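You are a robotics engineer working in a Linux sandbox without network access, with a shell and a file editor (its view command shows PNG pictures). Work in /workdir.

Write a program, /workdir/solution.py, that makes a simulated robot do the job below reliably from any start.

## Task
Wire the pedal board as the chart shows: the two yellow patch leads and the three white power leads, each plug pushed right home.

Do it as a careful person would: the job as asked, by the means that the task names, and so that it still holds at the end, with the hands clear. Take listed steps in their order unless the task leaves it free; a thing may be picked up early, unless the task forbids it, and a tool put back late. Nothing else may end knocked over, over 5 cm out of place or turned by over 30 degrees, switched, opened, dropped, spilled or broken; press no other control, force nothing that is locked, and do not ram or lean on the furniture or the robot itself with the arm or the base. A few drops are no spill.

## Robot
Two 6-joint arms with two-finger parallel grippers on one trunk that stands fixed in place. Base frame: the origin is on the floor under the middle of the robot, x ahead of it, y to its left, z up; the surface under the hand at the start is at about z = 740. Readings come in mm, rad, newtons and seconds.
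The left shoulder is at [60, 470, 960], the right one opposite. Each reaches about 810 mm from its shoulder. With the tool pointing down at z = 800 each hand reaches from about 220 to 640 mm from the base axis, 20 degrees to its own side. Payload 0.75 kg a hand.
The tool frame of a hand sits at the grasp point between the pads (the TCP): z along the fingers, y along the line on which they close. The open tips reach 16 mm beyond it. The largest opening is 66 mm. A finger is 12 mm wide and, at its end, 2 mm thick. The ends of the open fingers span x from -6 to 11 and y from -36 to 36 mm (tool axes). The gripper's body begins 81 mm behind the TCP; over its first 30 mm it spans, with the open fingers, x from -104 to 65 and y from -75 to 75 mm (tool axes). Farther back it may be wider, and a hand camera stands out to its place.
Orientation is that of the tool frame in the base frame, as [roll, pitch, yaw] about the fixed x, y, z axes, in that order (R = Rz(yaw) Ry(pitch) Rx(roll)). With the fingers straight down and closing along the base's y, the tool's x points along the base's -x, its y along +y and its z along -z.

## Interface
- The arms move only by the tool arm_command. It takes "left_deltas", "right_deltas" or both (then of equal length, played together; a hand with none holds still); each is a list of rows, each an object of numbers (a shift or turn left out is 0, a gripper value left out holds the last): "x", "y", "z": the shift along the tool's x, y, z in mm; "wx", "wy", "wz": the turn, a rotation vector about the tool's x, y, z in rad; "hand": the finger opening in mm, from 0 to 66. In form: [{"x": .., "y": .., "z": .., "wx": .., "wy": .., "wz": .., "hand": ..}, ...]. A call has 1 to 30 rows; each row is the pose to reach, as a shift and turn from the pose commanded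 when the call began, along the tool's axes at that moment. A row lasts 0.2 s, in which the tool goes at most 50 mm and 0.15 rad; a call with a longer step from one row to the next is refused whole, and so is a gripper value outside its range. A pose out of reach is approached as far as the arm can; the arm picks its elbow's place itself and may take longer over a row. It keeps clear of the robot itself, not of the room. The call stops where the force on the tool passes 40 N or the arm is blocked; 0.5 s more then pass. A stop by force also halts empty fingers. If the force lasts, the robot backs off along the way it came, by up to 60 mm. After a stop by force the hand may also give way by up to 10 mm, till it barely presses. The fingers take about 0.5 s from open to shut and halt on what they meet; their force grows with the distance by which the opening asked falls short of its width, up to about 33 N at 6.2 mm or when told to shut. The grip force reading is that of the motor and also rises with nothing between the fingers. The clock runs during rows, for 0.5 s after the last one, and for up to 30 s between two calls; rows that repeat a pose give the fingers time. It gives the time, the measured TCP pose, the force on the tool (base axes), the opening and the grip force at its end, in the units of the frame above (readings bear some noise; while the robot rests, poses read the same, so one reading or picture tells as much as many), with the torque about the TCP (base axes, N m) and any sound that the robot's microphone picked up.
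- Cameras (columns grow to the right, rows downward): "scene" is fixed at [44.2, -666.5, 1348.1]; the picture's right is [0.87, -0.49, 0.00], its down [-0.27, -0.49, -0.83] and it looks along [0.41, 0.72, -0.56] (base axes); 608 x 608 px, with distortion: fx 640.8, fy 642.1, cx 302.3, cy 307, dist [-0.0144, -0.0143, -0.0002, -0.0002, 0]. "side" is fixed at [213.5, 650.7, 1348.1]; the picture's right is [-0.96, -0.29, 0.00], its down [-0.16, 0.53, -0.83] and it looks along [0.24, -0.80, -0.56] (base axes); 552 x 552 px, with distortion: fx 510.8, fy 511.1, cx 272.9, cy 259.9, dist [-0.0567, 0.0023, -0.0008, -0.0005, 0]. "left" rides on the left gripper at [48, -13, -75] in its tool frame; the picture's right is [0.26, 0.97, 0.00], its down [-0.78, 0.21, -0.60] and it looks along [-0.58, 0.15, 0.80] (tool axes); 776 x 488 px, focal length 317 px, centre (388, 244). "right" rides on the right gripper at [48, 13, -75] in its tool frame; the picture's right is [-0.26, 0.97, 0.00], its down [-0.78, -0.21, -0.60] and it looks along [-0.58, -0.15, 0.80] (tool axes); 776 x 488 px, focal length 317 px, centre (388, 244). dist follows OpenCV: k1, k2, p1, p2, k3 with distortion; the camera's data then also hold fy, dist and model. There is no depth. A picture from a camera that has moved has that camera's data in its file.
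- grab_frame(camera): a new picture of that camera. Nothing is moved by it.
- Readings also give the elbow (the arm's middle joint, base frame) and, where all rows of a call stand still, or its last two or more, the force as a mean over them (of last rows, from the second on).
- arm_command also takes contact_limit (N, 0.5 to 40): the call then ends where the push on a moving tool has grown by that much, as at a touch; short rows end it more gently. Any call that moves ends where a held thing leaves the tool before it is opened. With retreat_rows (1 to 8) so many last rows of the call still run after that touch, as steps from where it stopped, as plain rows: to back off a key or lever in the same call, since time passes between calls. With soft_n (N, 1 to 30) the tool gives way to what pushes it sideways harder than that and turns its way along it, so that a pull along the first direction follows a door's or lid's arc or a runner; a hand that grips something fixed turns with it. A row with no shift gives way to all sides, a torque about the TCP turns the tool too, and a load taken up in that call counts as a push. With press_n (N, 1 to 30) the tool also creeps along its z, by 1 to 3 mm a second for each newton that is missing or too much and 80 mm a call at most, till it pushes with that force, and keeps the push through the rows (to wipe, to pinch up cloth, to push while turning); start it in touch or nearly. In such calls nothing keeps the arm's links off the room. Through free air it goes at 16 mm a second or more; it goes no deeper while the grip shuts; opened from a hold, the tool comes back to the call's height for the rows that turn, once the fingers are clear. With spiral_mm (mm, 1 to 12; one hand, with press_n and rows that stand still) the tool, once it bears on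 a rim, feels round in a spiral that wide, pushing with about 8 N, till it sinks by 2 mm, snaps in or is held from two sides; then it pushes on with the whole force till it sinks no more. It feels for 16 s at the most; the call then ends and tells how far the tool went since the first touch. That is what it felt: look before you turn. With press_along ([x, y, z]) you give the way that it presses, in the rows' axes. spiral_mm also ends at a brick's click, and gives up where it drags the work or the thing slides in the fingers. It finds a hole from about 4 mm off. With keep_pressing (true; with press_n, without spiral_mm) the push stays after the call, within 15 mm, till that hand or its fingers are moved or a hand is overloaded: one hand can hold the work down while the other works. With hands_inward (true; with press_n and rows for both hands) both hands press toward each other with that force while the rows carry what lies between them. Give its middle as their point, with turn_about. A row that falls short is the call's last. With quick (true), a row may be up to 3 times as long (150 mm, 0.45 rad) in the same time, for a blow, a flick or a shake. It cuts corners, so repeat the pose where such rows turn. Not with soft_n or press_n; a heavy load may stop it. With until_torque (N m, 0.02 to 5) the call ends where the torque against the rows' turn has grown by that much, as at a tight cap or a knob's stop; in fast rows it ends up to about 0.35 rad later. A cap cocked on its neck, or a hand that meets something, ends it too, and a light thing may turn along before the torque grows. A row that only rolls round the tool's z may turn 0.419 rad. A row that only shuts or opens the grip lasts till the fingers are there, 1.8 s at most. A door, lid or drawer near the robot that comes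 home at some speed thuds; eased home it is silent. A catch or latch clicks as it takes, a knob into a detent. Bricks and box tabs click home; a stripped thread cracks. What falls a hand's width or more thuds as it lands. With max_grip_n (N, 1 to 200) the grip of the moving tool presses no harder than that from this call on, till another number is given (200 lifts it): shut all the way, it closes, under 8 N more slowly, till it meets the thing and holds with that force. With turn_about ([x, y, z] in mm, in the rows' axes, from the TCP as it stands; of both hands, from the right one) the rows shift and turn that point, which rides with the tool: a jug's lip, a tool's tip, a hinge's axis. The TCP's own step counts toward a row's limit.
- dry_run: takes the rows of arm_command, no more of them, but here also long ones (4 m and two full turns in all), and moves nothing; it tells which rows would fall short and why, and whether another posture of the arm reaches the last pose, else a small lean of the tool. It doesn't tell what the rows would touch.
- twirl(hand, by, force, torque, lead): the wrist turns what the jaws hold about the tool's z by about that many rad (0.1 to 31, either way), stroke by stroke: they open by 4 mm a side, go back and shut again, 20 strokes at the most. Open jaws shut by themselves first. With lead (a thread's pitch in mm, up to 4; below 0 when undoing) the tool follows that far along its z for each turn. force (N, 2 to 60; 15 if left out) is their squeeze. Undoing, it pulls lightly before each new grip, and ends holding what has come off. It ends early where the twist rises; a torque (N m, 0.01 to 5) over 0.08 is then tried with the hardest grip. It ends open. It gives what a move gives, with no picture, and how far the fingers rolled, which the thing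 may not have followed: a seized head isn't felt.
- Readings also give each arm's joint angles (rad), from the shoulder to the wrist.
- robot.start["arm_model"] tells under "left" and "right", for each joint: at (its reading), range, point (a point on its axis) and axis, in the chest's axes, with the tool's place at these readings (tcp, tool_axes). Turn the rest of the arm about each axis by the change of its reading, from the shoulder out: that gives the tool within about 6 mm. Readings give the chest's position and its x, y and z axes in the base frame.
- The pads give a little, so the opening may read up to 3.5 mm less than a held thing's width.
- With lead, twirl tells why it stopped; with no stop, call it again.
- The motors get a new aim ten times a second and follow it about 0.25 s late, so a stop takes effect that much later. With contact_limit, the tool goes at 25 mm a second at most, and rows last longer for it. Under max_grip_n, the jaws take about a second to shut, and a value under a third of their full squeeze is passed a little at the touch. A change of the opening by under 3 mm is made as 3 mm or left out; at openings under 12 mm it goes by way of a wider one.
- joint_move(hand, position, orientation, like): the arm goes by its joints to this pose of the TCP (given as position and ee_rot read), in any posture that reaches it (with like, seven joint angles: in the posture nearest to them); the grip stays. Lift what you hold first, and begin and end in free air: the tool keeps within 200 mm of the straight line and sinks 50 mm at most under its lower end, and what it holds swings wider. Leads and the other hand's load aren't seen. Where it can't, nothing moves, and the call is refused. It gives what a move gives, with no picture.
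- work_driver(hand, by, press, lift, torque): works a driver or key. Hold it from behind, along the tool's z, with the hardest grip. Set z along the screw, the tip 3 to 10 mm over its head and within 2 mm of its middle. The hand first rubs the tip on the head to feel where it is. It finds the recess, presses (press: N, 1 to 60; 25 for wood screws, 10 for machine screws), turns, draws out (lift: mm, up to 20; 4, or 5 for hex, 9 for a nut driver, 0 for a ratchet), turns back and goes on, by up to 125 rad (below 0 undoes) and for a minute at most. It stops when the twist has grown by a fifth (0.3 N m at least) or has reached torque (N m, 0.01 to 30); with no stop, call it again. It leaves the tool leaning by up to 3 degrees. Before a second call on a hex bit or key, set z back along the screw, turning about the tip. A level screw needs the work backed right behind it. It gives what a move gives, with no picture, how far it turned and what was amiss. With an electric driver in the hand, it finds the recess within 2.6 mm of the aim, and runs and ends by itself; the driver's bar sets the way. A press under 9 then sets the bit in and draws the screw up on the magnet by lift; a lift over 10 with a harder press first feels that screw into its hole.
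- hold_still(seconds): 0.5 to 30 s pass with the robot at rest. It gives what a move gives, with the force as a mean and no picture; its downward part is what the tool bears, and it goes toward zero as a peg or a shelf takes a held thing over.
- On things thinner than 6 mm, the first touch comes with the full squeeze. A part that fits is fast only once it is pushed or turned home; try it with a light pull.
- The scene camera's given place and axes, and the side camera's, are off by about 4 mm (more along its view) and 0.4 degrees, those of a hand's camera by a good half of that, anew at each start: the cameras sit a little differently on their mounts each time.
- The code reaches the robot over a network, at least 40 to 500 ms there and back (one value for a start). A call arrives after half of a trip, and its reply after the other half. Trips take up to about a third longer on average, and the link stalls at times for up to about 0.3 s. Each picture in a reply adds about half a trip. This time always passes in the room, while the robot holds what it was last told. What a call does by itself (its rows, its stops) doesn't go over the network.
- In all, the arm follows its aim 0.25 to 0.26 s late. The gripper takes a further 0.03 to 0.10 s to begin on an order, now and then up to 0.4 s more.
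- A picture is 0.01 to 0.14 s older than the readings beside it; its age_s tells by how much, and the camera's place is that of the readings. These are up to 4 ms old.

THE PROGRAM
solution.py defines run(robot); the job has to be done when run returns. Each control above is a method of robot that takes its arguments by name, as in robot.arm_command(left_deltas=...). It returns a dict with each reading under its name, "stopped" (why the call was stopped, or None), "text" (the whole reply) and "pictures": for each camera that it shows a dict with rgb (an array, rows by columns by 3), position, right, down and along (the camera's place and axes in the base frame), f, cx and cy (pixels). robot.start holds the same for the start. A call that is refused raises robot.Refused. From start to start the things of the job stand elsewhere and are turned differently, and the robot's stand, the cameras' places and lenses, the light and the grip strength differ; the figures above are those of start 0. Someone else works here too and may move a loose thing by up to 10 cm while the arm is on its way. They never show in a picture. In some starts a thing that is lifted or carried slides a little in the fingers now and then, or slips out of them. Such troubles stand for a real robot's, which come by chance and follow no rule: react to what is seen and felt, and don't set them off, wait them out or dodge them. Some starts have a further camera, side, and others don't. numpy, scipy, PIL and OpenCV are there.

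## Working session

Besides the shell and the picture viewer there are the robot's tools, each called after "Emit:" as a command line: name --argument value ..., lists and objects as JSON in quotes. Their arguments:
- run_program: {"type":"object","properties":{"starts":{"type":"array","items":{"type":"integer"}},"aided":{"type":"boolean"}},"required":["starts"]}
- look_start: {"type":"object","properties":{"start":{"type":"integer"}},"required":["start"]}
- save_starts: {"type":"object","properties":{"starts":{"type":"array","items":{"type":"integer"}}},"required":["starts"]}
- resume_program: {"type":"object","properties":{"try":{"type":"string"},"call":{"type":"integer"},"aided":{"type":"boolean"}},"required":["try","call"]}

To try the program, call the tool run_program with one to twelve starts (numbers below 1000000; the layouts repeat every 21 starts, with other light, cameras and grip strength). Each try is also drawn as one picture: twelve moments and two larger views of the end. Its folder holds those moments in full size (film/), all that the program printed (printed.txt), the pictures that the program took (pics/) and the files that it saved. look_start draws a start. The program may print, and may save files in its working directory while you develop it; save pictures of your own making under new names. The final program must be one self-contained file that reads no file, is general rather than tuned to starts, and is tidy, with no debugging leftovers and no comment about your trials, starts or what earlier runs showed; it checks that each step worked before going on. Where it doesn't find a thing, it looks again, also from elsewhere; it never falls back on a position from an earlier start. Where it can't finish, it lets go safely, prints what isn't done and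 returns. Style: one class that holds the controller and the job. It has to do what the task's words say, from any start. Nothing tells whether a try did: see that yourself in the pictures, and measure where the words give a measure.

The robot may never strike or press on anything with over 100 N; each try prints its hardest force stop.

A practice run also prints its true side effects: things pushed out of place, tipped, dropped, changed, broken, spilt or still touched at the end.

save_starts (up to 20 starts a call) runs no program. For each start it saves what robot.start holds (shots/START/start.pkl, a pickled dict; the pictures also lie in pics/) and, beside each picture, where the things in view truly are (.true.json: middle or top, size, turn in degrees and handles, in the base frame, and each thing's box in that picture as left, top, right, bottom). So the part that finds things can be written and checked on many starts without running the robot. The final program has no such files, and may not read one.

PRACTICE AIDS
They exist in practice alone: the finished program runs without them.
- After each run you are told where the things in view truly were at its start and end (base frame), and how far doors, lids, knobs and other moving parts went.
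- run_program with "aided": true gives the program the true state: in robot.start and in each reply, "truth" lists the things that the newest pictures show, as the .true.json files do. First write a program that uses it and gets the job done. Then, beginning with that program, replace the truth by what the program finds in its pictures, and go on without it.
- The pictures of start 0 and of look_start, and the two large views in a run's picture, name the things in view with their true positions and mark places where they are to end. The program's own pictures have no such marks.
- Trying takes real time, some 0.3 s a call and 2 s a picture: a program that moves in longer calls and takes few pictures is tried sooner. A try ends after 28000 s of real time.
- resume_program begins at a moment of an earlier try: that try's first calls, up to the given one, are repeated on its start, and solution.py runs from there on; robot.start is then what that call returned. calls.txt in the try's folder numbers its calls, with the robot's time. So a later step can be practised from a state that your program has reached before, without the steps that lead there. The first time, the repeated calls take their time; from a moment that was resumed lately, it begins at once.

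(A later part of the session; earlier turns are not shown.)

```bash
cd /workdir && sed -n 1,420p job.py
```

```text
"""Wires the pedal board: finds the leads with the hand cameras and pushes every plug home."""
from itertools import permutations, product
from types import SimpleNamespace

import cv2
import numpy as np
from numpy.linalg import inv, norm
from scipy.optimize import linear_sum_assignment
from scipy.spatial.distance import cdist
from scipy.spatial.transform import Rotation

HANDS = ('left', 'right')
SIDE = {'left': 1, 'right': -1}
JOINTS = [0, 1, 3, 4, 5, 6]
EX, EY, EZ = np.eye(3)
STIFFNESS = np.array([65, 400, 330, 100, 150, 30.])  # N m a rad
UPPER_ARM, FOREARM, WRIST, CRANK = 305.9, 300., 200., .1974

# Board frame: origin in the middle of the row of sockets, x into the board, y left, z up (mm).
TOP, TABLE = 24.6, -46.0
BOXES = {'FUZZ': (195, 38.5, (200, 45, 40), ('IN', '9 V', 'OUT')),
         'POWER': (65, 58, (50, 50, 52), ('9 V', '12 V', '18 V')),
         'CHORUS': (-65, 65, (60, 150, 70), ('IN', '18 V', 'OUT')),
         'DELAY': (-195, 51, (45, 90, 185), ('IN', '12 V', 'OUT'))}
LABELS = {'IN': (11.5, 1.23, .1), '9 V': (18.3, 1.23, -.2), 'OUT': (26.1, 1.045, .4),
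          '12 V': (25.3, 1.045, .2), '18 V': (25.3, 1.045, .2)}
SCALE = 3.0
GRIPPER = np.array([[x, y * side, z, 1] for x, y, z in ((-104, 75, -81), (65, 75, -81), (65, 75, -111), (22, 45, -40),
                                                        (-20, 45, -40), (0, 15, 16)) for side in (-1, 1)])
VIEWS = [(-145, 200), (-145, 70), (-145, -70), (-145, -200), (-100, -270), (-90, -135), (-90, 0), (-90, 135),
         (-100, 270), (-210, 160), (-210, 0), (-210, -160)]
TILTS = np.radians([0, 10, 20, 30, 40, 50])
CARRYING = [.2, .1, 0, 0, 0, .2]
ROLLS = np.radians([0, -10, 10, -20, 20, -30, 30])
AIMS = [(0, 0), (0, 0), (0, 2), (0, -2), (2, 0), (-2, 0), (2, 2), (-2, -2), (-2, 2), (2, -2)]
WIRING = {'yellow': [('FUZZ OUT', 'CHORUS IN'), ('CHORUS OUT', 'DELAY IN')],
          'white': [('FUZZ 9 V', 'POWER 9 V'), ('POWER 12 V', 'DELAY 12 V'), ('POWER 18 V', 'CHORUS 18 V')]}
SOCKETS = {f'{name} {label}': box[0] + 40. - 40 * k for name, box in BOXES.items() for k, label in enumerate(box[3])}

# Plug frame: origin in the middle of the body's front face, x toward the tip.
BODY = {'white': 25.9, 'yellow': 26.3}
ROUNDING = {'white': (.7, .4), 'yellow': (1., .5)}
RADIUS = {'white': 5.5, 'yellow': 7.0}
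TIP = {'white': 9.0, 'yellow': 30.0}
SLEEVE_END, CABLE = 41., 335.
RELAY, SHIFT = 4., .3
STEPS = 45
STILL, LOST = 3., 80.
SEEN = .5
FLUSH = {'white': .2, 'yellow': .6}
PROBE = {'white': 16, 'yellow': 13}

# Layout of the estimated state: board pose, then for each arm the lasting and the passing
# errors of its joint readings and the error of its camera mount.
BOARD = np.arange(4)
LASTING = {'left': np.arange(4, 10), 'right': np.arange(22, 28)}
PASSING = {h: i + 6 for h, i in LASTING.items()}
MOUNT = {h: i + 12 for h, i in LASTING.items()}


def frame(turn=np.eye(3), place=(0, 0, 0)):
    pose = np.eye(4)
    pose[:3, :3], pose[:3, 3] = turn, place
    return pose


def rot(vector):
    return cv2.Rodrigues(np.asarray(vector, float))[0]


def twist(start, end):
    """Shift and rotation vector from one pose to another, in the axes that both are given in."""
    return np.r_[end[:3, 3] - start[:3, 3], Rotation.from_matrix(end[:3, :3] @ start[:3, :3].T).as_rotvec()]


def moved(pose, step):
    return frame(rot(step[3:]) @ pose[:3, :3], pose[:3, 3] + step[:3])


def unit(vectors):
    return vectors / (norm(vectors, axis=-1, keepdims=True) + 1e-9)


def shifted(pose, x=0., y=0., z=0.):
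    return frame(pose[:3, :3], pose[:3, 3] + [x, y, z])


class Setback(Exception):
    """A step did not work; it may be tried again."""


class PedalBoardWirer:
    def __init__(self, robot):
        self.robot = robot
        self.chest = frame(place=robot.start['chest position'])
        self.landmarks = self.draw_landmarks()
        self.state = np.zeros(40)
        spread = np.r_[300, 300, 5, .3, np.tile(np.r_[[.02] * 3, [.04] * 3, [.001] * 6, [2] * 3, [.005] * 3], 2)]
        self.cov = np.diag(spread ** 2)
        self.plugs, self.arms, self.snapped = [], {}, False
        for hand in HANDS:
            model = {k: np.array(v, float) for k, v in robot.start['arm_model'][hand].items()}
            self.arms[hand] = arm = SimpleNamespace(
                axes=unit(model['axis'][JOINTS]), points=model['point'][JOINTS], zero=model['at'][JOINTS],
                limits=model['range'][JOINTS].T,
                tool=frame(Rotation.from_matrix(model['tool_axes'].T).as_matrix(), model['tcp']),
                plug=None, hold=None, source=None, tilt=0., roll=0., sighted=False, fixed=False, anchored=False,
                lag=np.array([[-2.5, -31, -14.5, -4.5, -1.5, -5], [1.5, -5, -3.5, 1.5, 3.5, 2.5]]) / 1000)
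        self.note(robot.start)
        for hand, arm in self.arms.items():
            arm.command, arm.aim = self.read_pose(hand), arm.q
            arm.mount = inv(arm.command) @ self.given_pose(robot.start['pictures'][hand])

    # ---------------------------------------------------------------- kinematics

    def note(self, reading):
        """Keep a reply; the finely read position sharpens the coarsely read joint angles."""
        self.reading = reading
        self.snapped |= 'snap' in str(reading.get('heard'))
        if 'pop' in str(reading.get('heard')):
            self.doubt_seats()
        for hand, arm in self.arms.items():
            q = np.array(reading[hand + '_joint angles'])[JOINTS]
            pose, jac = self.chain(hand, q)
            arm.q = q + jac[:3].T @ np.linalg.solve(jac[:3] @ jac[:3].T + 4e3 * np.eye(3),
                                                    reading[hand + '_position'] - pose[:3, 3])

    def read_pose(self, hand):
        turn = Rotation.from_euler('xyz', self.reading[hand + '_ee_rot']).as_matrix()
        return frame(turn, self.reading[hand + '_position'])

    @staticmethod
    def given_pose(picture):
        axes = np.array([picture['right'], picture['down'], picture['along']]).T
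        return frame(Rotation.from_matrix(axes).as_matrix(), picture['position'])

    def chain(self, hand, q):
        """Tool pose and Jacobian in the base frame."""
        arm, pose, axes, points = self.arms[hand], self.chest, [], []
        for axis, point, angle in zip(arm.axes, arm.points, q - arm.zero):
            axes.append(pose[:3, :3] @ axis)
            points.append(pose[:3, :3] @ point + pose[:3, 3])
            turn = rot(axis * angle)
            pose = pose @ frame(turn, point - turn @ point)
        pose = pose @ arm.tool
        return pose, np.c_[np.cross(axes, pose[:3, 3] - np.array(points)), axes].T

    def inverse(self, hand, pose, q):
        weight = np.r_[1, 1, 1, 200, 200, 200]
        for _ in range(30):
            here, jac = self.chain(hand, q)
            miss, jac = twist(here, pose) * weight, jac * weight[:, None]
            if norm(miss) < .03:
                break
            step = np.linalg.solve(jac.T @ jac + 30 * np.eye(6), jac.T @ miss)
            q = np.clip(q + step / max(1, abs(step).max() / .4), *self.arms[hand].limits)
        return q, norm(miss)

    def posture(self, hand, pose):
        """Joint angles, elbow up, for this pose of the board frame; the arm is stretched if it is too far off."""
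        pose, side = self.board() @ pose, SIDE[hand]
        reach = pose[:3, 3] - WRIST * pose[:3, 2] - self.chest[:3, 3] - self.arms[hand].points[1]
        swing, slope = np.arctan2(reach[1], reach[0]), np.arccos(reach[2] / norm(reach))
        far = min(norm(reach), UPPER_ARM + FOREARM - 1)
        upper = slope - np.arccos((UPPER_ARM ** 2 + far ** 2 - FOREARM ** 2) / (2 * UPPER_ARM * far)) - CRANK
        fore = slope + np.arccos((FOREARM ** 2 + far ** 2 - UPPER_ARM ** 2) / (2 * FOREARM * far))
        wrist = (rot(swing * EZ) @ rot(fore * EY)).T @ pose[:3, :3]
        roll, spin = np.arctan2(wrist[1, 2], wrist[0, 2]), np.arctan2(wrist[2, 1], -wrist[2, 0])
        spin += 2 * np.pi * round((swing - np.arctan2(-pose[0, 1], pose[1, 1]) - roll - spin) / (2 * np.pi))
        return np.array([-side * swing, upper, fore - upper, -side * roll, np.arccos(wrist[2, 2]), -side * spin])

    def board(self, state=None):
        state = self.state if state is None else state
        return frame(rot(state[3] * EZ), state[:3] + [530, 40, 786])

    def tool(self, hand, state=None):
        """Best estimate of the true tool pose in the board frame."""
        state = self.state if state is None else state
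        q = self.arms[hand].q + state[LASTING[hand]] + state[PASSING[hand]]
        return inv(self.board(state)) @ self.chain(hand, q)[0]

    def mount(self, hand, state=None):
        return moved(self.arms[hand].mount, (self.state if state is None else state)[MOUNT[hand]])

    def camera(self, hand, state=None):
        return self.tool(hand, state) @ self.mount(hand, state)

    @staticmethod
    def posed(place, tilt):
        """Tool pose with the fingers leaning forward by tilt from straight down (rad)."""
        return frame(rot(-tilt * EY) @ np.diag([-1., 1, -1]), place)

    # ---------------------------------------------------------------- motion

    def play(self, hand, poses, opening=None):
        """Command these poses of the base frame in turn; False if the robot stopped short."""
        arm, path = self.arms[hand], []
        for last, pose in zip([arm.command] + poses, poses):
            step = twist(last, pose)
            count = int(max(norm(step[:3]) / 48, norm(step[3:]) / .14)) + 1
            path += [moved(last, step * (k + 1) / count) for k in range(count)]
        for first in range(0, len(path), 30):
            rows = []
            for pose in path[first:first + 30]:
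                step = twist(np.eye(4), inv(arm.command) @ pose)
                rows.append(dict(zip(('x', 'y', 'z', 'wx', 'wy', 'wz'), map(float, step))))
                if opening is not None:
                    rows[-1]['hand'] = float(opening)
            before = arm.q
            self.note(self.robot.arm_command(**{hand + '_deltas': rows}))
            self.age(hand, abs(arm.q - before))
            arm.command = pose
            if self.reading['stopped'] or 'out of reach' in self.reading['text']:
                arm.aim, arm.anchored = arm.q + arm.lag.mean(0), False
                arm.command = self.chain(hand, arm.aim)[0]
                return False
        return True

    def anchor(self, hand):
        """Command an absolute pose, so that the relative commands start from a known one; else withdraw the arm."""
        arm = self.arms[hand]
        goal = shifted(self.read_pose(hand), z=15)
        try:
            self.note(self.robot.joint_move(hand=hand, position=list(map(float, goal[:3, 3])),
                                            orientation=list(self.reading[hand + '_ee_rot']),
                                            like=list(self.reading[hand + '_joint angles'])))
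        except self.robot.Refused:
            return self.park(hand)
        arm.command, arm.aim, arm.anchored = goal, self.inverse(hand, goal, arm.q)[0], True

    def age(self, hand, travel):
        """Widen the estimate after a move."""
        lasting, passing = LASTING[hand], PASSING[hand]
        keep = np.exp(-travel / .05) * .9
        self.state[passing] *= keep
        self.cov[passing] *= keep[:, None]
        self.cov[:, passing] *= keep
        self.cov[passing, passing] += .0007 ** 2 * (1 - keep ** 2)
        self.cov[lasting, lasting] += .002 ** 2 * travel

    def go(self, hand, *goals, opening=None, stride=25., insist=False):
        """Move the true tool in straight lines through these poses of the board frame."""
        arm = self.arms[hand]
        error = self.state[LASTING[hand]] + self.state[PASSING[hand]]
        q = held = start = arm.q
        here, poses, aim, way = self.tool(hand), [], arm.aim, np.zeros(6)
        for goal in goals:
            step = twist(here, goal)
            count = int(max(norm(step[:3]) / stride, norm(step[3:]) / min(.1, stride / 200))) + 1
            for k in range(1, count + 1):
                q = self.inverse(hand, self.board() @ moved(here, step * k / count), q + error)[0] - error
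                due = abs(q - held) > .0012
                way = np.where(due, np.sign(q - held), way)
                held = np.where(due, q, held)
                aim = np.where(way != 0, q + np.where(way > 0, arm.lag[1], arm.lag[0]), aim)
                poses.append(self.chain(hand, aim)[0])
            here = goal
        arm.aim = aim
        if not self.play(hand, poses + poses[-1:], opening):
            raise Setback(self.reading['stopped'] or 'the arm cannot follow')
        if norm(twist(self.tool(hand), here)[:3]) > 25:
            raise Setback('the arm did not get there')
        lag = self.inverse(hand, arm.command, arm.q)[0] - arm.q
        arm.way = way
        for j in np.flatnonzero((insist | (abs(arm.q - start) > .004)) & (way != 0) & arm.anchored):
            side = int(way[j] > 0)
            arm.lag[side, j] += .4 * np.clip(lag[j] - arm.lag[side, j], -.008, .008)

    def settle(self, hand, goal, tolerance, tries):
        """Go to the goal until the tool is within this tolerance ahead, aside and up; gives the miss."""
        arm, way = self.arms[hand], rot(np.arctan2(-goal[0, 1], goal[1, 1]) * EZ)
        lag = arm.lag.copy()
        for _ in range(tries):
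            self.go(hand, goal, stride=6, insist=True)
            miss = (self.tool(hand) - goal)[:3, 3] @ way
            if (abs(miss) < tolerance).all():
                break
        if miss[2] > 2.5:
            arm.lag = lag
        return miss

    def grip(self, hand, opening, rows=2):
        return self.play(hand, [self.arms[hand].command] * rows, opening)

    # ---------------------------------------------------------------- estimation

    @staticmethod
    def project(camera, points, lens=np.array([317.2, 387.5, 243.5])):
        seen = (points - camera[:3, 3]) @ camera[:3, :3]
        return lens[0] * seen[..., :2] / np.maximum(seen[..., 2:], 1) + lens[1:]

    @staticmethod
    def refine(misses, prior, cov, guess, free, sigma, gate):
        """Robust iterated Kalman update; misses(x) has a row (px) for each measured point."""
        x, info = guess.copy(), inv(cov)
        for k in range(9):
            miss = misses(x)
            if k % 3 == 0:
                jac = np.zeros(miss.shape + x.shape)
                for i in free:
                    jac[..., i] = (misses(x + 1e-5 * np.eye(len(x))[i]) - miss) / 1e-5
            weight = 1 / (sigma * (1 + (norm(miss, axis=1) / max(.8, gate * .6 ** k)) ** 2)) ** 2
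            weighted = (jac * weight[:, None, None]).reshape(-1, len(x)).T
            normal = weighted @ jac.reshape(-1, len(x)) + info
            x = x - np.linalg.solve(normal, weighted @ miss.ravel() + info @ (x - prior))
        cov = inv(normal)
        return x, (cov + cov.T) / 2, norm(misses(x), axis=1)

    # ---------------------------------------------------------------- seeing the board

    @staticmethod
    def draw_word(text, width, height, stroke):
        parts = []
        for letter in text:
            glyph = np.zeros((120, 140), np.uint8)
            cv2.putText(glyph, letter, (15, 100), cv2.FONT_HERSHEY_SIMPLEX, 3.2, 255, stroke, cv2.LINE_AA)
            if letter == '1':
                cv2.line(glyph, (33, 98), (68, 98), 255, stroke - 2)
            x, y, w, h = cv2.boundingRect(glyph)
            parts.append(cv2.resize(glyph[y:y + h, x:x + w], (w, 80)) if w else np.zeros((80, 20), np.uint8))
            parts.append(np.zeros((80, 9), np.uint8))
        size = round(width * SCALE), round(height * SCALE)
        word = cv2.resize(np.hstack(parts[:-1]), size, interpolation=cv2.INTER_AREA)
        return np.pad(word, int(2 * SCALE)).astype(np.float32)

    @staticmethod
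    def draw_socket(jack, on_colour):
        size = int(19 * SCALE)
        y, x = (np.mgrid[:size * 4, :size * 4] + .5) / 4 / SCALE - size / SCALE / 2
        r = np.hypot(x, y)
        if jack:
            face = (np.maximum(abs(y), abs(y) / 2 + abs(x) * .866) < 6.85) * (r > 3.7) - .1 * (r < 3.7)
        else:
            face = (abs(r - 3.65) < .35) - .1 * on_colour * (r < 6.2)
        return cv2.resize(face.astype(np.float32) * 255, (size, size), interpolation=cv2.INTER_AREA)

    def draw_landmarks(self):
        """The print on the boxes as (middle, direction of the print's down, picture)."""
        marks = []
        for name, (middle, width, _, labels) in BOXES.items():
            marks.append((np.array([36.3, middle - .3, TOP]), -EX, self.draw_word(name, width, 20.8, 25)))
            for k, label in enumerate(labels):
                y, (width, grown, shift) = middle + 40 - 40 * k, LABELS[label]
                on_top = self.draw_word(label, width * grown, 8.7 * grown + .4, 12)
                marks += [(np.array([10.7, y - shift, TOP]), -EX, on_top),
                          (np.array([0, y - shift, 15.8]), -EZ, self.draw_word(label, width, 8.7, 12)),
                          (y * EY, -EZ, self.draw_socket('V' not in label, name != 'POWER'))]
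        return marks

    @staticmethod
    def rectify(image, camera, middle, right, down, size, scale, lens=np.array([317.2, 387.5, 243.5])):
        """Square-on view of a patch of a plane, at scale px a mm."""
        matrix = np.array([[lens[0], 0, lens[1]], [0, lens[0], lens[2]], [0, 0, 1]])
        corner = middle - (right * (size[0] - 1) + down * (size[1] - 1)) / 2 / scale
        warp = matrix @ camera[:3, :3].T @ np.c_[right / scale, down / scale, corner - camera[:3, 3]]
        return cv2.warpPerspective(image, warp, size, flags=cv2.INTER_LINEAR | cv2.WARP_INVERSE_MAP)

    @staticmethod
    def peak(before, at, after):
        return np.clip((before - after) / 2 / np.minimum(before - 2 * at + after, -1e-9), -1, 1)

    def match_landmarks(self, grey, camera, reach):
        """Rows of x, y, z, column, row for the landmarks found within reach (mm) of their expected place."""
        found, pad = [], int(reach * SCALE)
        for middle, down, template in self.landmarks:
            h, w = template.shape
            half = np.array([[1, 1], [1, -1], [-1, 1], [-1, -1]]) * [w / SCALE / 2 - 1, h / SCALE / 2 - 1]
            corners = self.project(camera, middle + half @ np.array([EY, down]))
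            sight = camera[:3, 3] - middle
            facing = np.cross(EY, down) @ unit(sight)
            if facing < .2 or (corners < 0).any() or (corners >= grey.shape[::-1]).any():
                continue
            patch = self.rectify(grey, camera, middle, -EY, down, (w + 2 * pad, h + 2 * pad), SCALE)
            blur = .7 * norm(sight) / 317.2 * SCALE
            soft = cv2.GaussianBlur(template, (0, 0), blur, sigmaY=blur / max(facing, .3))
            score = cv2.matchTemplate(patch, soft, cv2.TM_CCOEFF_NORMED)
            _, best, _, (x, y) = cv2.minMaxLoc(score)
            if best > .6 and 0 < x < 2 * pad and 0 < y < 2 * pad and patch[y:y + h, x:x + w].std() > 3:
                dx, dy = x + self.peak(*score[y, x - 1:x + 2]) - pad, y + self.peak(*score[y - 1:y + 2, x]) - pad
                found.append(np.r_[middle, self.project(camera, middle + (dy * down - dx * EY) / SCALE)])
        return np.array(found)

    def track(self, hand, rgb, reaches, guess):
        """Fit the state to the print on the boxes; gives the number of good matches, state and covariance."""
        grey, free = rgb.min(2).astype(np.float32), np.r_[BOARD, LASTING[hand], PASSING[hand], MOUNT[hand]]
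        for reach in reaches:
            found = self.match_landmarks(grey, self.camera(hand, guess), reach)
            if len(found) < 2:
                return 0, self.state, self.cov
            guess, cov, miss = self.refine(lambda x: self.project(self.camera(hand, x), found[:, :3]) - found[:, 3:],
                                           self.state, self.cov, guess, free, .35, 3 * reach)
        return int((miss < 1).sum()), guess, cov

    def draw_box(self, name, scale):
        middle, _, colour, _ = BOXES[name]
        top = np.full((int(62 * SCALE), int(130 * SCALE), 3), 45, np.float32)
        top[:, int(7 * SCALE):int(123 * SCALE)] = colour
        for place, _, word in self.landmarks:
            if place[2] == TOP and abs(place[1] - middle) < 60:
                h, w = word.shape
                row, column = int((62 - place[0]) * SCALE - h / 2), int((middle - place[1] + 65) * SCALE - w / 2)
                patch = top[row:row + h, column:column + w]
                patch += (235 - patch) * word[..., None] / 255
        small = cv2.resize(top, None, fx=scale / SCALE, fy=scale / SCALE, interpolation=cv2.INTER_AREA)
        return cv2.GaussianBlur(small, (0, 0), 1)

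    def search_board(self, hand, rgb):
        """Look for the tops of the boxes anywhere on the table and track the likeliest places."""
        scale, size, middle, places = .5, (500, 200), np.array([570, 0, 786 + TOP]), []
        camera, image = self.board() @ self.camera(hand), cv2.GaussianBlur(rgb, (0, 0), 1).astype(np.float32)
        boxes = {name: self.draw_box(name, scale) for name in BOXES}
        for yaw in np.radians(np.arange(-20, 21, 5)):
            turn = rot(yaw * EZ)
            view = self.rectify(image, camera, middle, -turn @ EY, -turn @ EX, size, scale)
            for name, box in boxes.items():
                _, score, _, (x, y) = cv2.minMaxLoc(cv2.matchTemplate(view, box, cv2.TM_CCOEFF_NORMED))
                offset = np.array([y + (box.shape[0] - size[1]) / 2, x + (box.shape[1] - size[0]) / 2, 0]) / scale
                origin = middle - turn @ (offset + [31, BOXES[name][0], TOP])
                places.append((score, np.r_[origin - [530, 40, 786], yaw, self.state[4:]]))
        best = 0, self.state, self.cov
```

```bash
cd /workdir && sed -n 420,850p job.py
```

```text
        best = 0, self.state, self.cov
        for _, guess in sorted(places, key=lambda place: -place[0])[:5]:
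            best = max(best, self.track(hand, rgb, (10, 6, 3, 2), guess), key=lambda fit: fit[0])
            if best[0] >= 14:
                break
        return best

    def doubt_board(self, shift):
        self.cov[BOARD, BOARD] += np.array([shift, shift, 0, shift / 200]) ** 2

    def find_board(self, hand, rgb):
        """Search the whole picture for the board, which may have been moved."""
        before, cov, arm = self.board(), self.cov.copy(), self.arms[hand]
        if arm.sighted:
            self.doubt_board(60)
        count, state, spread = self.search_board(hand, rgb)
        if count < 7:
            self.cov = cov
            return False
        self.state, self.cov, arm.sighted = state, spread, True
        change = inv(self.board()) @ before
        for plug in self.loose():
            plug.pose = np.r_[(change @ np.r_[plug.pose[:3], 1])[:3], plug.pose[3] + np.arcsin(change[1, 0]), 0]
        return True

    def look(self, hand, expected=0):
        """Take a picture and let the board in it correct the estimate; under so many landmarks, search for it."""
        arm, rgb = self.arms[hand], self.robot.grab_frame(camera=hand)['pictures'][hand]['rgb']
        count, state, cov = self.track(hand, rgb, (9, 4, 2) if expected else (5, 2), self.state)
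        self.matches = count
        arm.fixed = count >= max(2, expected) and arm.sighted
        if arm.fixed:
            self.state, self.cov = state, cov
        elif expected:
            arm.fixed = self.find_board(hand, rgb)
        return rgb

    # ---------------------------------------------------------------- seeing fingers and plugs

    def find_edges(self, image, points, normals, reach, floor):
        """For each point, the nearby place along its normal where the image falls most steeply."""
        steps = np.arange(-reach - 1, reach + 1.01, .5)
        where = (points[:, None] + normals[:, None] * steps[:, None]).astype(np.float32)
        values = cv2.remap(image, where[..., 0], where[..., 1], cv2.INTER_LINEAR, borderMode=cv2.BORDER_REPLICATE)
        fall, steps = values[:, :-2] - values[:, 2:], steps[1:-1]
        k = np.argmax((fall * np.exp(-.5 * (steps / reach) ** 2))[:, 1:-1], 1) + 1
        before, at, after = (fall[np.arange(len(k)), k + d] for d in (-1, 0, 1))
        return points + normals * (steps[k] + .5 * self.peak(before, at, after))[:, None], at > floor

    def fit_outline(self, outline, image, floor, prior, cov, free, reaches, sigma):
        """Fit outline(x), image points and their outward normals, to the edges of a bright thing."""
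        x, spread, good = prior, cov, np.zeros(1, bool)
        for reach in reaches:
            points, normals = outline(x)
            edges, good = self.find_edges(image, points, normals, reach, floor)
            if good.sum() < 8:
                return prior, cov, 0.
            x, spread, miss = self.refine(lambda y: ((outline(y)[0] - edges) * normals).sum(1, keepdims=True)[good],
                                          prior, cov, x, free, sigma, 2 * reach)
        return x, spread, (miss < .9).sum() / len(good)

    def fit_fingers(self, hand, rgb):
        """Correct the camera's mount by the outline of the fingertips."""
        corners = np.array([[-11.3, 2.6, -12], [-1.5, 0, 16], [8.3, 0, 16], [8.3, 2.6, 16], [12.4, 10.9, -4]])
        corners[:, 1] += .505 * self.reading[hand + '_grip_width']
        edges = [(corners[a] * [1, side, 1], (corners[a + 1] - corners[a]) * [1, side, 1], side, t)
                 for side in (-1, 1) for a in (0, 1, 3) for t in np.linspace(.1, .9, 8 if a == 1 else 14)]
        start, along, side, t = map(np.array, zip(*edges))
        points = start + along * t[:, None]

        def outline(x):
            camera = self.mount(hand, x)
            seen = self.project(camera, points)
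            tangent = unit(self.project(camera, points + .01 * along) - seen)
            return seen, tangent[:, ::-1] * [1, -1] * side[:, None]

        image = cv2.GaussianBlur(-np.sqrt(rgb.max(2).astype(np.float32)), (0, 0), .8)
        state, cov, share = self.fit_outline(outline, image, .4, self.state, self.cov, MOUNT[hand],
                                             (16, 16, 10, 5, 3, 2), 1.5)
        if share > .5:
            self.state, self.cov = state, cov
        return share

    @staticmethod
    def plug_colour(rgb, kind):
        """Picture that is bright where the colour is that of such a plug."""
        red, green, blue = cv2.split(rgb.astype(np.float32))
        warm = np.minimum(red, green)
        return cv2.GaussianBlur(np.minimum(warm, blue) if kind == 'white' else warm - blue, (0, 0), .6)

    def plug_outline(self, camera, kind, front, axis, grown=0.):
        """Image points round a plug's body and their outward normals; front and axis may be stacks."""
        front, axis = front[..., None, :], axis[..., None, :]
        across = unit(np.cross(axis, camera[:3, 3] - front))
        near = np.cross(across, axis)
        s = np.linspace(0, BODY[kind], 14)[1:-1, None]
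        angle = np.radians([12, 24, 36, 48, 132, 144, 156, 168])[:, None]
        parts = [(front - s * axis + side * RADIUS[kind] * across, axis + 0 * s) for side in (-1, 1)]
        for end, angles in ((1, np.r_[angle, np.radians([[66], [82], [98], [114]])]), (-1, angle)):
            rounding = ROUNDING[kind][end < 0]
            middle = front - axis * (rounding if end > 0 else BODY[kind] - rounding)
            bulge = -near * np.sign(((camera[:3, 3] - middle) * axis).sum(-1, keepdims=True) * end)
            parts.append((middle + (RADIUS[kind] - rounding) * (np.cos(angles) * across + np.sin(angles) * bulge),
                          np.cos(angles) * bulge - np.sin(angles) * across))
        points, along = (np.concatenate(part, -2) for part in zip(*parts))
        seen = self.project(camera, points)
        normals = unit(self.project(camera, points + .01 * along) - seen)[..., ::-1] * [1, -1]
        outward = ((seen - self.project(camera, front - BODY[kind] / 2 * axis)) * normals).sum(-1, keepdims=True)
        normals *= np.sign(outward)
        local = (points - camera[:3, 3]) @ camera[:3, :3]
        slant = np.hypot(1, (normals * local[..., :2] / local[..., 2:]).sum(-1, keepdims=True))
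        margin = np.repeat([0, *ROUNDING[kind]], [24, 12, 8])[:, None] + grown
        return seen + normals * margin * 317.2 / local[..., 2:] * slant, normals

    @staticmethod
    def heading(yaw, pitch=0.):
        return np.stack([np.cos(yaw) * np.cos(pitch), np.sin(yaw) * np.cos(pitch), np.sin(pitch) + 0 * yaw], -1)

    def fit_plug(self, camera, image, kind, guess, spread, reaches):
        """Fit x, y, z, yaw and pitch of a plug; gives them and the share of the outline that was seen."""
        prior = np.r_[guess, 0.]

        def outline(x):
            seen, normals = self.plug_outline(camera, kind, x[:3], self.heading(x[3], x[4]))
            return seen + normals * x[5], normals

        x, _, share = self.fit_outline(outline, image, 10, prior, np.diag(np.r_[spread, .3] ** 2), range(6),
                                       reaches, .5)
        return x[:5], share

    def find_plugs(self, camera, image, kind):
        """Plugs of this kind that lie on the table before the board."""
        def mean(points):
            where = points.astype(np.float32)
            return cv2.remap(image, where[..., 0], where[..., 1], cv2.INTER_LINEAR, borderValue=np.nan).mean(1)

        def on_axis(front, axis, first, last):
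            return mean(self.project(camera, front[:, None] + axis[:, None] * np.linspace(first, last, 8)[:, None]))

        level = TABLE + RADIUS[kind]
        middle, size = np.array([-185, 0, level]), (900, 350)
        view = self.rectify(image, camera, middle, -EY, -EX, size, 1.)
        view = cv2.morphologyEx(view, cv2.MORPH_TOPHAT, np.ones((29, 29), np.uint8))
        thick = cv2.erode(view, cv2.getStructuringElement(cv2.MORPH_ELLIPSE, (7, 7)))
        thick = cv2.GaussianBlur(thick, (0, 0), 3)
        rows, columns = np.nonzero((thick > 12) & (thick == cv2.dilate(thick, np.ones((11, 11), np.uint8))))
        plugs = []
        for k in np.argsort(-thick[rows, columns])[:24]:
            centre = middle + [(size[1] - 1) / 2 - rows[k], (size[0] - 1) / 2 - columns[k], 0]
            yaw, slide = (a.ravel() for a in np.meshgrid(np.radians(np.arange(0, 360, 8)), np.arange(4, 24, 3.)))
            axis = self.heading(yaw)
            front = centre + axis * slide[:, None]
            inside, outside = (mean(self.plug_outline(camera, kind, front, axis, grown)[0]) for grown in (-2, 2.5))
            score = np.nan_to_num(inside - outside + .3 * (on_axis(front, axis, -30, -42) - on_axis(front, axis, 3, 15)))
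            best = np.argmax(score)
            if score[best] < 60:
                continue
            pose, share = self.fit_plug(camera, image, kind, np.r_[front[best], yaw[best], 0],
                                        [3, 3, .3, .15, .01], (4, 2))
            body, sleeve, pin = (on_axis(pose[None, :3], self.heading(pose[None, 3]), *part)[0]
                                 for part in ((-22, -5), (-33, -40), (6, 13)))
            if share > .6 and sleeve > max(.55 * body, pin) and pose[0] < -8:
                plugs.append(SimpleNamespace(kind=kind, pose=pose, share=share, score=score[best]))
        return plugs

    def see_seated(self, camera, image, plug):
        """Measure how far a plug stands out of its socket, if it is there and in plain view."""
        for out in np.arange(0, TIP[plug.kind], 7):
            pose, share = self.fit_plug(camera, image, plug.kind, self.home(plug) - [out, 0, 0, 0, 0],
                                        [3, .5, .3, .02, .02], (6, 4, 2))
            if share > (.75 if plug.seated and plug.gap is None else .9):
                plug.seated, plug.pose, plug.slack = True, self.home(plug), STILL
                plug.gap = FLUSH[plug.kind] - pose[0]
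                return

    def distinct(self, plugs):
        kept = []
        for plug in sorted(plugs, key=lambda plug: -plug.score * plug.share):
            if all(norm(self.plug_middle(plug.pose) - self.plug_middle(other.pose)) > 10 for other in kept):
                kept.append(plug)
        return kept

    def plug_middle(self, pose):
        return pose[:3] - 13 * self.heading(pose[3], pose[4])

    @staticmethod
    def plug_frame(pose):
        return frame(rot(pose[3] * EZ) @ rot(-pose[4] * EY), pose[:3])

    # ---------------------------------------------------------------- planning

    def strain(self, hand, pose):
        """How awkward this pose of the board frame is for the arm; infinite if it is of no use."""
        q, corners = self.posture(hand, pose) - self.state[LASTING[hand]], GRIPPER @ pose.T
        hits = ((corners[:, 0] > -3) & (corners[:, 2] < 45) & (abs(corners[:, 1]) < 280)).any()
        if hits or corners[:6, 2].min() < TABLE + 5:
            return np.inf
        if q[1] > 1.17 or q[2] < .42 or abs(q[3]) > 2.2 or q[4] < .24 or abs(q[5]) > 2.9:
            return np.inf
        excess = np.maximum(0, [q[1] - 1.05, .9 - q[2], q[3], .5 - q[4]])
        return excess ** 2 @ [60, 4, .5, 12]

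    def reachable(self, hand, pose):
        """The pose, drawn toward the arm's shoulder as far as needed."""
        shoulder = (inv(self.board()) @ self.chest @ np.r_[self.arms[hand].points[1], 1])[:3]
        step = 15 * unit((shoulder - pose[:3, 3]) * [1, 1, 0])
        for _ in range(25):
            if self.strain(hand, pose) < 1.2:
                break
            pose = shifted(pose, *step)
        return pose

    def grasp_pose(self, kind, pose, tilt, up=0., roll=0., ahead=0.):
        """Tool pose round the plug's body, with the fingertips level with its underside."""
        back = max(14, 14 + 16 * np.sin(tilt) - 8.3 * np.cos(tilt)) - ahead
        rise = 16 * np.cos(tilt) + 8.3 * np.sin(tilt) - RADIUS[kind] + up
        return self.plug_frame(pose) @ frame(rot(roll * EX)) @ self.posed([-back, 0, rise], tilt)

    def grasp_costs(self, kind, pose):
        """Strain for each hand (rows) and tilt (columns) of holding a plug in this pose."""
        return np.array([[self.strain(hand, self.grasp_pose(kind, pose, tilt)) for tilt in TILTS] for hand in HANDS])

    @staticmethod
    def cheapest(costs):
        """The hand and the tilt with the least of these costs."""
        if np.isinf(costs.min()):
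            raise Setback('the plug is out of reach')
        side, k = np.unravel_index(costs.argmin(), costs.shape)
        return HANDS[side], TILTS[k]

    def seat_costs(self, hand, kind, socket, tilt):
        """Strain for each roll about the plug's axis of pushing it into this socket."""
        seat = np.array([0, SOCKETS[socket], 0, 0, 0])
        poses = [self.grasp_pose(kind, seat, tilt, 0, roll) for roll in ROLLS]
        low = [max(0, -(GRIPPER[:6] @ pose[2]).min()) for pose in poses]
        return np.array([2 * self.strain(hand, pose) for pose in poses]) + abs(ROLLS) + np.array(low) / 30

    def socket_costs(self, kind, socket):
        costs = [[self.seat_costs(hand, kind, socket, tilt).min() for tilt in TILTS] for hand in HANDS]
        return costs + np.array([np.inf, 2, .6, .1, 0, .5])

    def loose(self, kind=None):
        return [plug for plug in self.plugs if not plug.seated and kind in (None, plug.kind)]

    def pair(self, kind, found):
        """The likeliest leads among these plugs, each with its left plug first, and the worst mismatch."""
        def mismatch(a, b):
            gap = b.pose[:3] - a.pose[:3]
            return abs(norm(gap) - 48) + abs(gap @ self.heading(a.pose[3])) + 50 * (1 - np.cos(a.pose[3] - b.pose[3]))

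        plugs = [plug for plug in found if plug.kind == kind and plug.share > .75][:8]
        table = {(i, k): mismatch(plugs[i], plugs[k]) for i, k in permutations(range(len(plugs)), 2)}
        ways = [list(zip(order[::2], order[1::2])) for order in permutations(range(len(plugs)), 2 * len(WIRING[kind]))]
        if not ways:
            return None, np.inf
        best = min(ways, key=lambda way: sum(map(table.get, way)))
        return [sorted((plugs[i], plugs[k]), key=lambda plug: -plug.pose[1]) for i, k in best], max(map(table.get, best))

    def assign(self, kind, leads):
        """Give each lead the sockets that are easiest for it."""
        sockets = {name: self.socket_costs(kind, name) for pair in WIRING[kind] for name in pair}
        grasps = {id(plug): self.grasp_costs(kind, plug.pose) for lead in leads for plug in lead}

        def effort(lead, pair):
            ways = [abs(plug.pose[1] - SOCKETS[name]) for plug, name in zip(lead, pair)]
            return min(ways) / 50 + max(ways) / 200 + sum(
                min((grasps[id(plug)] + sockets[name]).min(), sockets[name].min() + RELAY, 10)
                for plug, name in zip(lead, pair))

        for lead, pair in zip(leads, min(permutations(WIRING[kind]), key=lambda pairs: sum(map(effort, leads, pairs)))):
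            for plug, partner, name in zip(lead, lead[::-1], pair):
                plug.partner, plug.socket, plug.seated, plug.gap = partner, name, False, None
                plug.firm, plug.slack, plug.turns, plug.allowed = False, STILL, 0, 1.
                self.plugs.append(plug)

    def course(self, first, last):
        """Likely course in plan of a lead whose plugs have these poses."""
        ways = self.heading(np.array([first[3], last[3]]))[:, :2]
        rears = np.array([first[:2], last[:2]]) - SLEEVE_END * ways
        leaning = unit(ways + .7 * ways[::-1] * [[first[2] == 0], [last[2] == 0]])
        pulls = rears - .62 * np.sqrt(max(CABLE ** 2 - norm(rears[0] - rears[1]) ** 2, 100)) * leaning
        t = np.linspace(0, 1, 40)[:, None]
        cable = (1 - t) ** 3 * rears[0] + 3 * t * (1 - t) * ((1 - t) * pulls[0] + t * pulls[1]) + t ** 3 * rears[1]
        return np.r_[np.linspace(first[:2], rears[0], 5), cable, np.linspace(rears[1], last[:2], 5)]

    def crowding(self, points, pose):
        """How much these points of a lead are in the way of grasping and lifting a plug; 1 is right over it."""
        body, pin = (norm(points - (pose[:3] + ahead * self.heading(pose[3]))[:2], axis=-1).min(-1)
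                     for ahead in (-13, 12))
        return np.maximum(np.maximum(0, 1 - body / 45) ** 2, .5 * np.maximum(0, 1 - pin / 35) ** 2)

    @staticmethod
    def home(plug):
        return np.array([0, SOCKETS[plug.socket], 0, 0, 0])

    @staticmethod
    def trailed(plug, pose, other):
        """Likely pose of a loose plug once its partner has been carried home from the other pose."""
        side = np.sign(SOCKETS[plug.partner.socket] - SOCKETS[plug.socket])
        ahead, aside = -other[0], side * (SOCKETS[plug.partner.socket] - other[1])
        close = np.clip((110 - norm(pose[:2] - other[:2])) / 60, 0, 1)
        pushed, pulled = close * max(0, ahead - 45) * np.exp(-max(0, aside) / 40), max(0, aside - 120)
        shift = .54 * pushed - .05 * pulled, side * (.08 * pulled - .72 * pushed - 3), 0
        return np.r_[pose[:3] + shift, side * np.radians(11 - .38 * ahead - .17 * aside) + .27 * np.sin(pose[3]), 0]

    def hindrance(self, plug, pose, other, courses):
        """Trouble to expect in wiring a plug from this pose, for each lead (rows) and each set of its seated ends."""
        seated, near = np.array([[0, 0], [1, 0], [0, 1], [1, 1]]), norm(courses - pose[:2], axis=-1)
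        bodies = np.stack([near[..., :5].min(-1), near[..., -5:].min(-1)], -1)
        blocked = (np.clip(3 - bodies / 15, 0, 1.5) * seated).sum(-1)
        apart = cdist(courses.reshape(-1, 2), self.course(pose, other)[:25]).reshape(-1, 4, 25 * near.shape[-1]).min(-1)
        dragged = np.maximum(0, 1 - apart / 20) * norm(pose[:2] - self.home(plug)[:2]) / [1000, 1000, 1000, 2000]
        cover = self.crowding(courses, pose)
        cover += cover ** 2 * [0, 1, 1, 1]
        taut = .5 * (norm(courses[..., 0, :] - courses[..., -1, :], axis=-1) / CABLE) ** 4 * [0, 0, 0, 1]
        return blocked + (cover + dragged) * [.4 if plug.kind == 'yellow' else 1, 1, 1, 1] + taut + [0, .03, .03, 0]

    def forecast(self, poses):
        """For each plug, the least trouble to expect in all if the wiring goes on with it from these poses."""
        count = len(self.plugs)
        homes, table = [self.home(plug) for plug in self.plugs], np.zeros((count, 2, count // 2, 4))
        later = [poses[i] if plug.seated or plug.partner.seated else self.trailed(plug, poses[i], poses[i ^ 1])
                 for i, plug in enumerate(self.plugs)]
        courses = np.array([[self.course(*ends) for ends in ((poses[i], poses[i + 1]), (homes[i], later[i + 1]),
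                                                             (later[i], homes[i + 1]), homes[i:i + 2])]
                            for i in range(0, count, 2)])
        for (i, plug), second in product(enumerate(self.plugs), (0, 1)):
            pose, other = (later[i], homes[i ^ 1]) if second else (poses[i], poses[i ^ 1])
            doubt = (pose - poses[i]) * [1, 1, 0, 0, 0]
            table[i, second] = np.max([self.hindrance(plug, pose + doubt * t, other, courses)
                                       for t in ((-.8, -.3, .3) if second else (0,))], 0)
            apart = np.sign(homes[i ^ 1][1] - homes[i][1]) * (other[1] - pose[1])
            table[i, second, i // 2] = .05 * second + max(0, 1 - apart / (90 if second else 40)) ** 2
        sets, bits = np.arange(2 ** count)[:, None], np.arange(count)
        done = sets >> bits & 1
        costs = sum(table[bits, done[:, bits ^ 1], lead, sets >> 2 * lead & 3] for lead in range(count // 2))
        least = np.zeros(len(sets))
        for _ in bits:
            totals = np.where(done, np.inf, costs + least[sets | 1 << bits])
            least = np.r_[totals[:-1].min(1), 0]
        now = sum(plug.seated << i for i, plug in enumerate(self.plugs))
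        return totals[now], costs[now]

    def next_move(self):
        """The plug to take next and, if it had better be shifted out of the others' way first, where to."""
        poses = [plug.pose for plug in self.plugs]
        totals, costs = self.forecast(poses)
        first = np.argmin(totals + [plug.turns // 3 + 5 * (plug.slack > STILL) for plug in self.plugs])
        best = totals.min(), self.plugs[first], None
        fresh = [i for i, plug in enumerate(self.plugs) if not plug.seated and plug.turns < 2 and plug.slack <= STILL]
        for i, both, x, y in product(fresh, (False, True), (0, -45), (-70, -40, 0, 40, 70)):
            group = [i, i ^ 1][:1 + both]
            price = sum(SHIFT + costs[k] for k in group)
            if price > best[0] or both and (i ^ 1 not in fresh or (poses[i][1] - poses[i ^ 1][1]) * (y or 1) < 0):
                continue
            trial = [np.r_[pose[0] + x, pose[1] + y, TABLE + RADIUS[plug.kind], .8 * np.sin(pose[3]) + y / 300, 0]
                     if k in group else pose for k, (plug, pose) in enumerate(zip(self.plugs, poses))]
            if abs(trial[i][1]) < 285 and trial[i][0] > -170 and self.grasp_costs(self.plugs[i].kind, trial[i]).min() < 1:
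                total = price + self.forecast(trial)[0].min()
                best = min(best, (total, self.plugs[i], trial[i]), key=lambda move: move[0])
        return best[1:]

    def staging(self, plug, grasps, sockets):
        """Where to lay a plug that no arm can take to its socket at once; gives that pose and the costs."""
        points = np.vstack([self.course(other.pose, other.partner.pose) for other in self.plugs
                            if other is not plug and other.partner is not plug])
        spots = []
        for x in (-70, -100, -130, -160):
            for y in np.arange(-260, 261, 15.):
                span = y - plug.partner.pose[1]
                pose = np.array([x, y, TABLE + RADIUS[plug.kind], np.radians(np.clip(.28 * span, -60, 60)), 0])
                cost = (abs(y - plug.pose[1]) + abs(y - SOCKETS[plug.socket]) - x / 2) / 200
                spots.append((cost + 6 * self.crowding(points, pose) + max(0, abs(span) - 220) / 20, pose))
        best = np.inf, None, None
        for cost, pose in sorted(spots, key=lambda spot: spot[0]):
            if cost < best[0]:
                there = self.grasp_costs(plug.kind, pose)
                carry = grasps + there + CARRYING
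                best = min(best, (cost + carry.min() + (there + sockets).min(), pose, carry), key=lambda b: b[0])
        return best[1:]

    @staticmethod
    def in_the_way(kind, points, along, aside=0., margin=0.):
        """How many of these points, given along and across a plug, fingers would meet that come down at this place."""
        return (abs(points - [along - 15, aside]) < np.array([10, RADIUS[kind] + 8]) + margin).all(1).sum()

    def way_out(self, plug, points):
        """Where along its length to pinch a plug that is hemmed in by these points, and the pose to slide it to."""
        kind, ways = plug.kind, []
        for ahead, along, aside in product((0, 10, -10, -19), (-45, -25, 0, 25, 45), (-25, 0, 25)):
            pose = plug.pose + np.r_[rot(plug.pose[3] * EZ) @ [along, aside, 0], 0, 0]
            swept = sum(self.in_the_way(kind, points, ahead + t * along, t * aside) for t in (0, 0, 0, .33, .67))
            left = sum(self.in_the_way(kind, points, along + 3, aside, margin) for margin in (2, 8)) / 2
            edge = max(0, pose[0] + TIP[kind] + 18, -170 - pose[0], abs(pose[1]) - 285)
            if along or aside:
                ways.append((swept + left + 5 * edge + abs(ahead) / 4 + np.hypot(along, aside) / 10, ahead, pose))
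        return min(ways, key=lambda way: way[0])[1:]

    # ---------------------------------------------------------------- moving about

    def park(self, hand):
        home = inv(self.board()) @ self.posed([330, 400 * SIDE[hand], 980], 0)
        if norm(home[:3, 3] - self.tool(hand)[:3, 3]) > 60:
            self.sweep(hand, home, 90)

    def travel(self, hand, goal, level, opening=None, stride=40.):
        """Sweep to the goal with the other arm out of the way."""
        other = HANDS[hand == 'left']
        ends = [(self.board() @ pose)[1, 3] for pose in (self.tool(hand), goal)]
        if min(SIDE[hand] * (y - self.read_pose(other)[1, 3]) for y in ends) < 300:
            self.park(other)
        self.sweep(hand, goal, level, opening, stride)

    def sweep(self, hand, goal, level, opening=None, stride=45.):
        """Go up to this level at least, across and down to the goal.

        The tool turns as it would with evenly moving joints, which keeps the wrist from straightening."""
        start, end = (shifted(pose, z=max(0, level - pose[2, 3])) for pose in (self.tool(hand), goal))
        first, last = self.posture(hand, start), self.posture(hand, end)
        path = [start]
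        for t in np.linspace(0, 1, int(abs(last - first)[3:].max() / .2) + 2)[1:-1]:
            turn = (inv(self.board()) @ self.chain(hand, first + (last - first) * t)[0])[:3, :3]
            path.append(frame(turn, start[:3, 3] + (end[:3, 3] - start[:3, 3]) * t))
        self.go(hand, *path, end, goal, opening=opening, stride=stride)

    def press(self, hand, mouth, force, lead=0.):
        """Square the held plug up on this point of the face and load the joints to push with this force (N).

        The first joint is weak; past its limit the socket's wall takes a sideways share instead."""
        arm, plug, board = self.arms[hand], self.held(hand), self.board()
        error, inside = self.state[LASTING[hand]] + self.state[PASSING[hand]], TIP[arm.plug.kind] - plug[0, 3]
```

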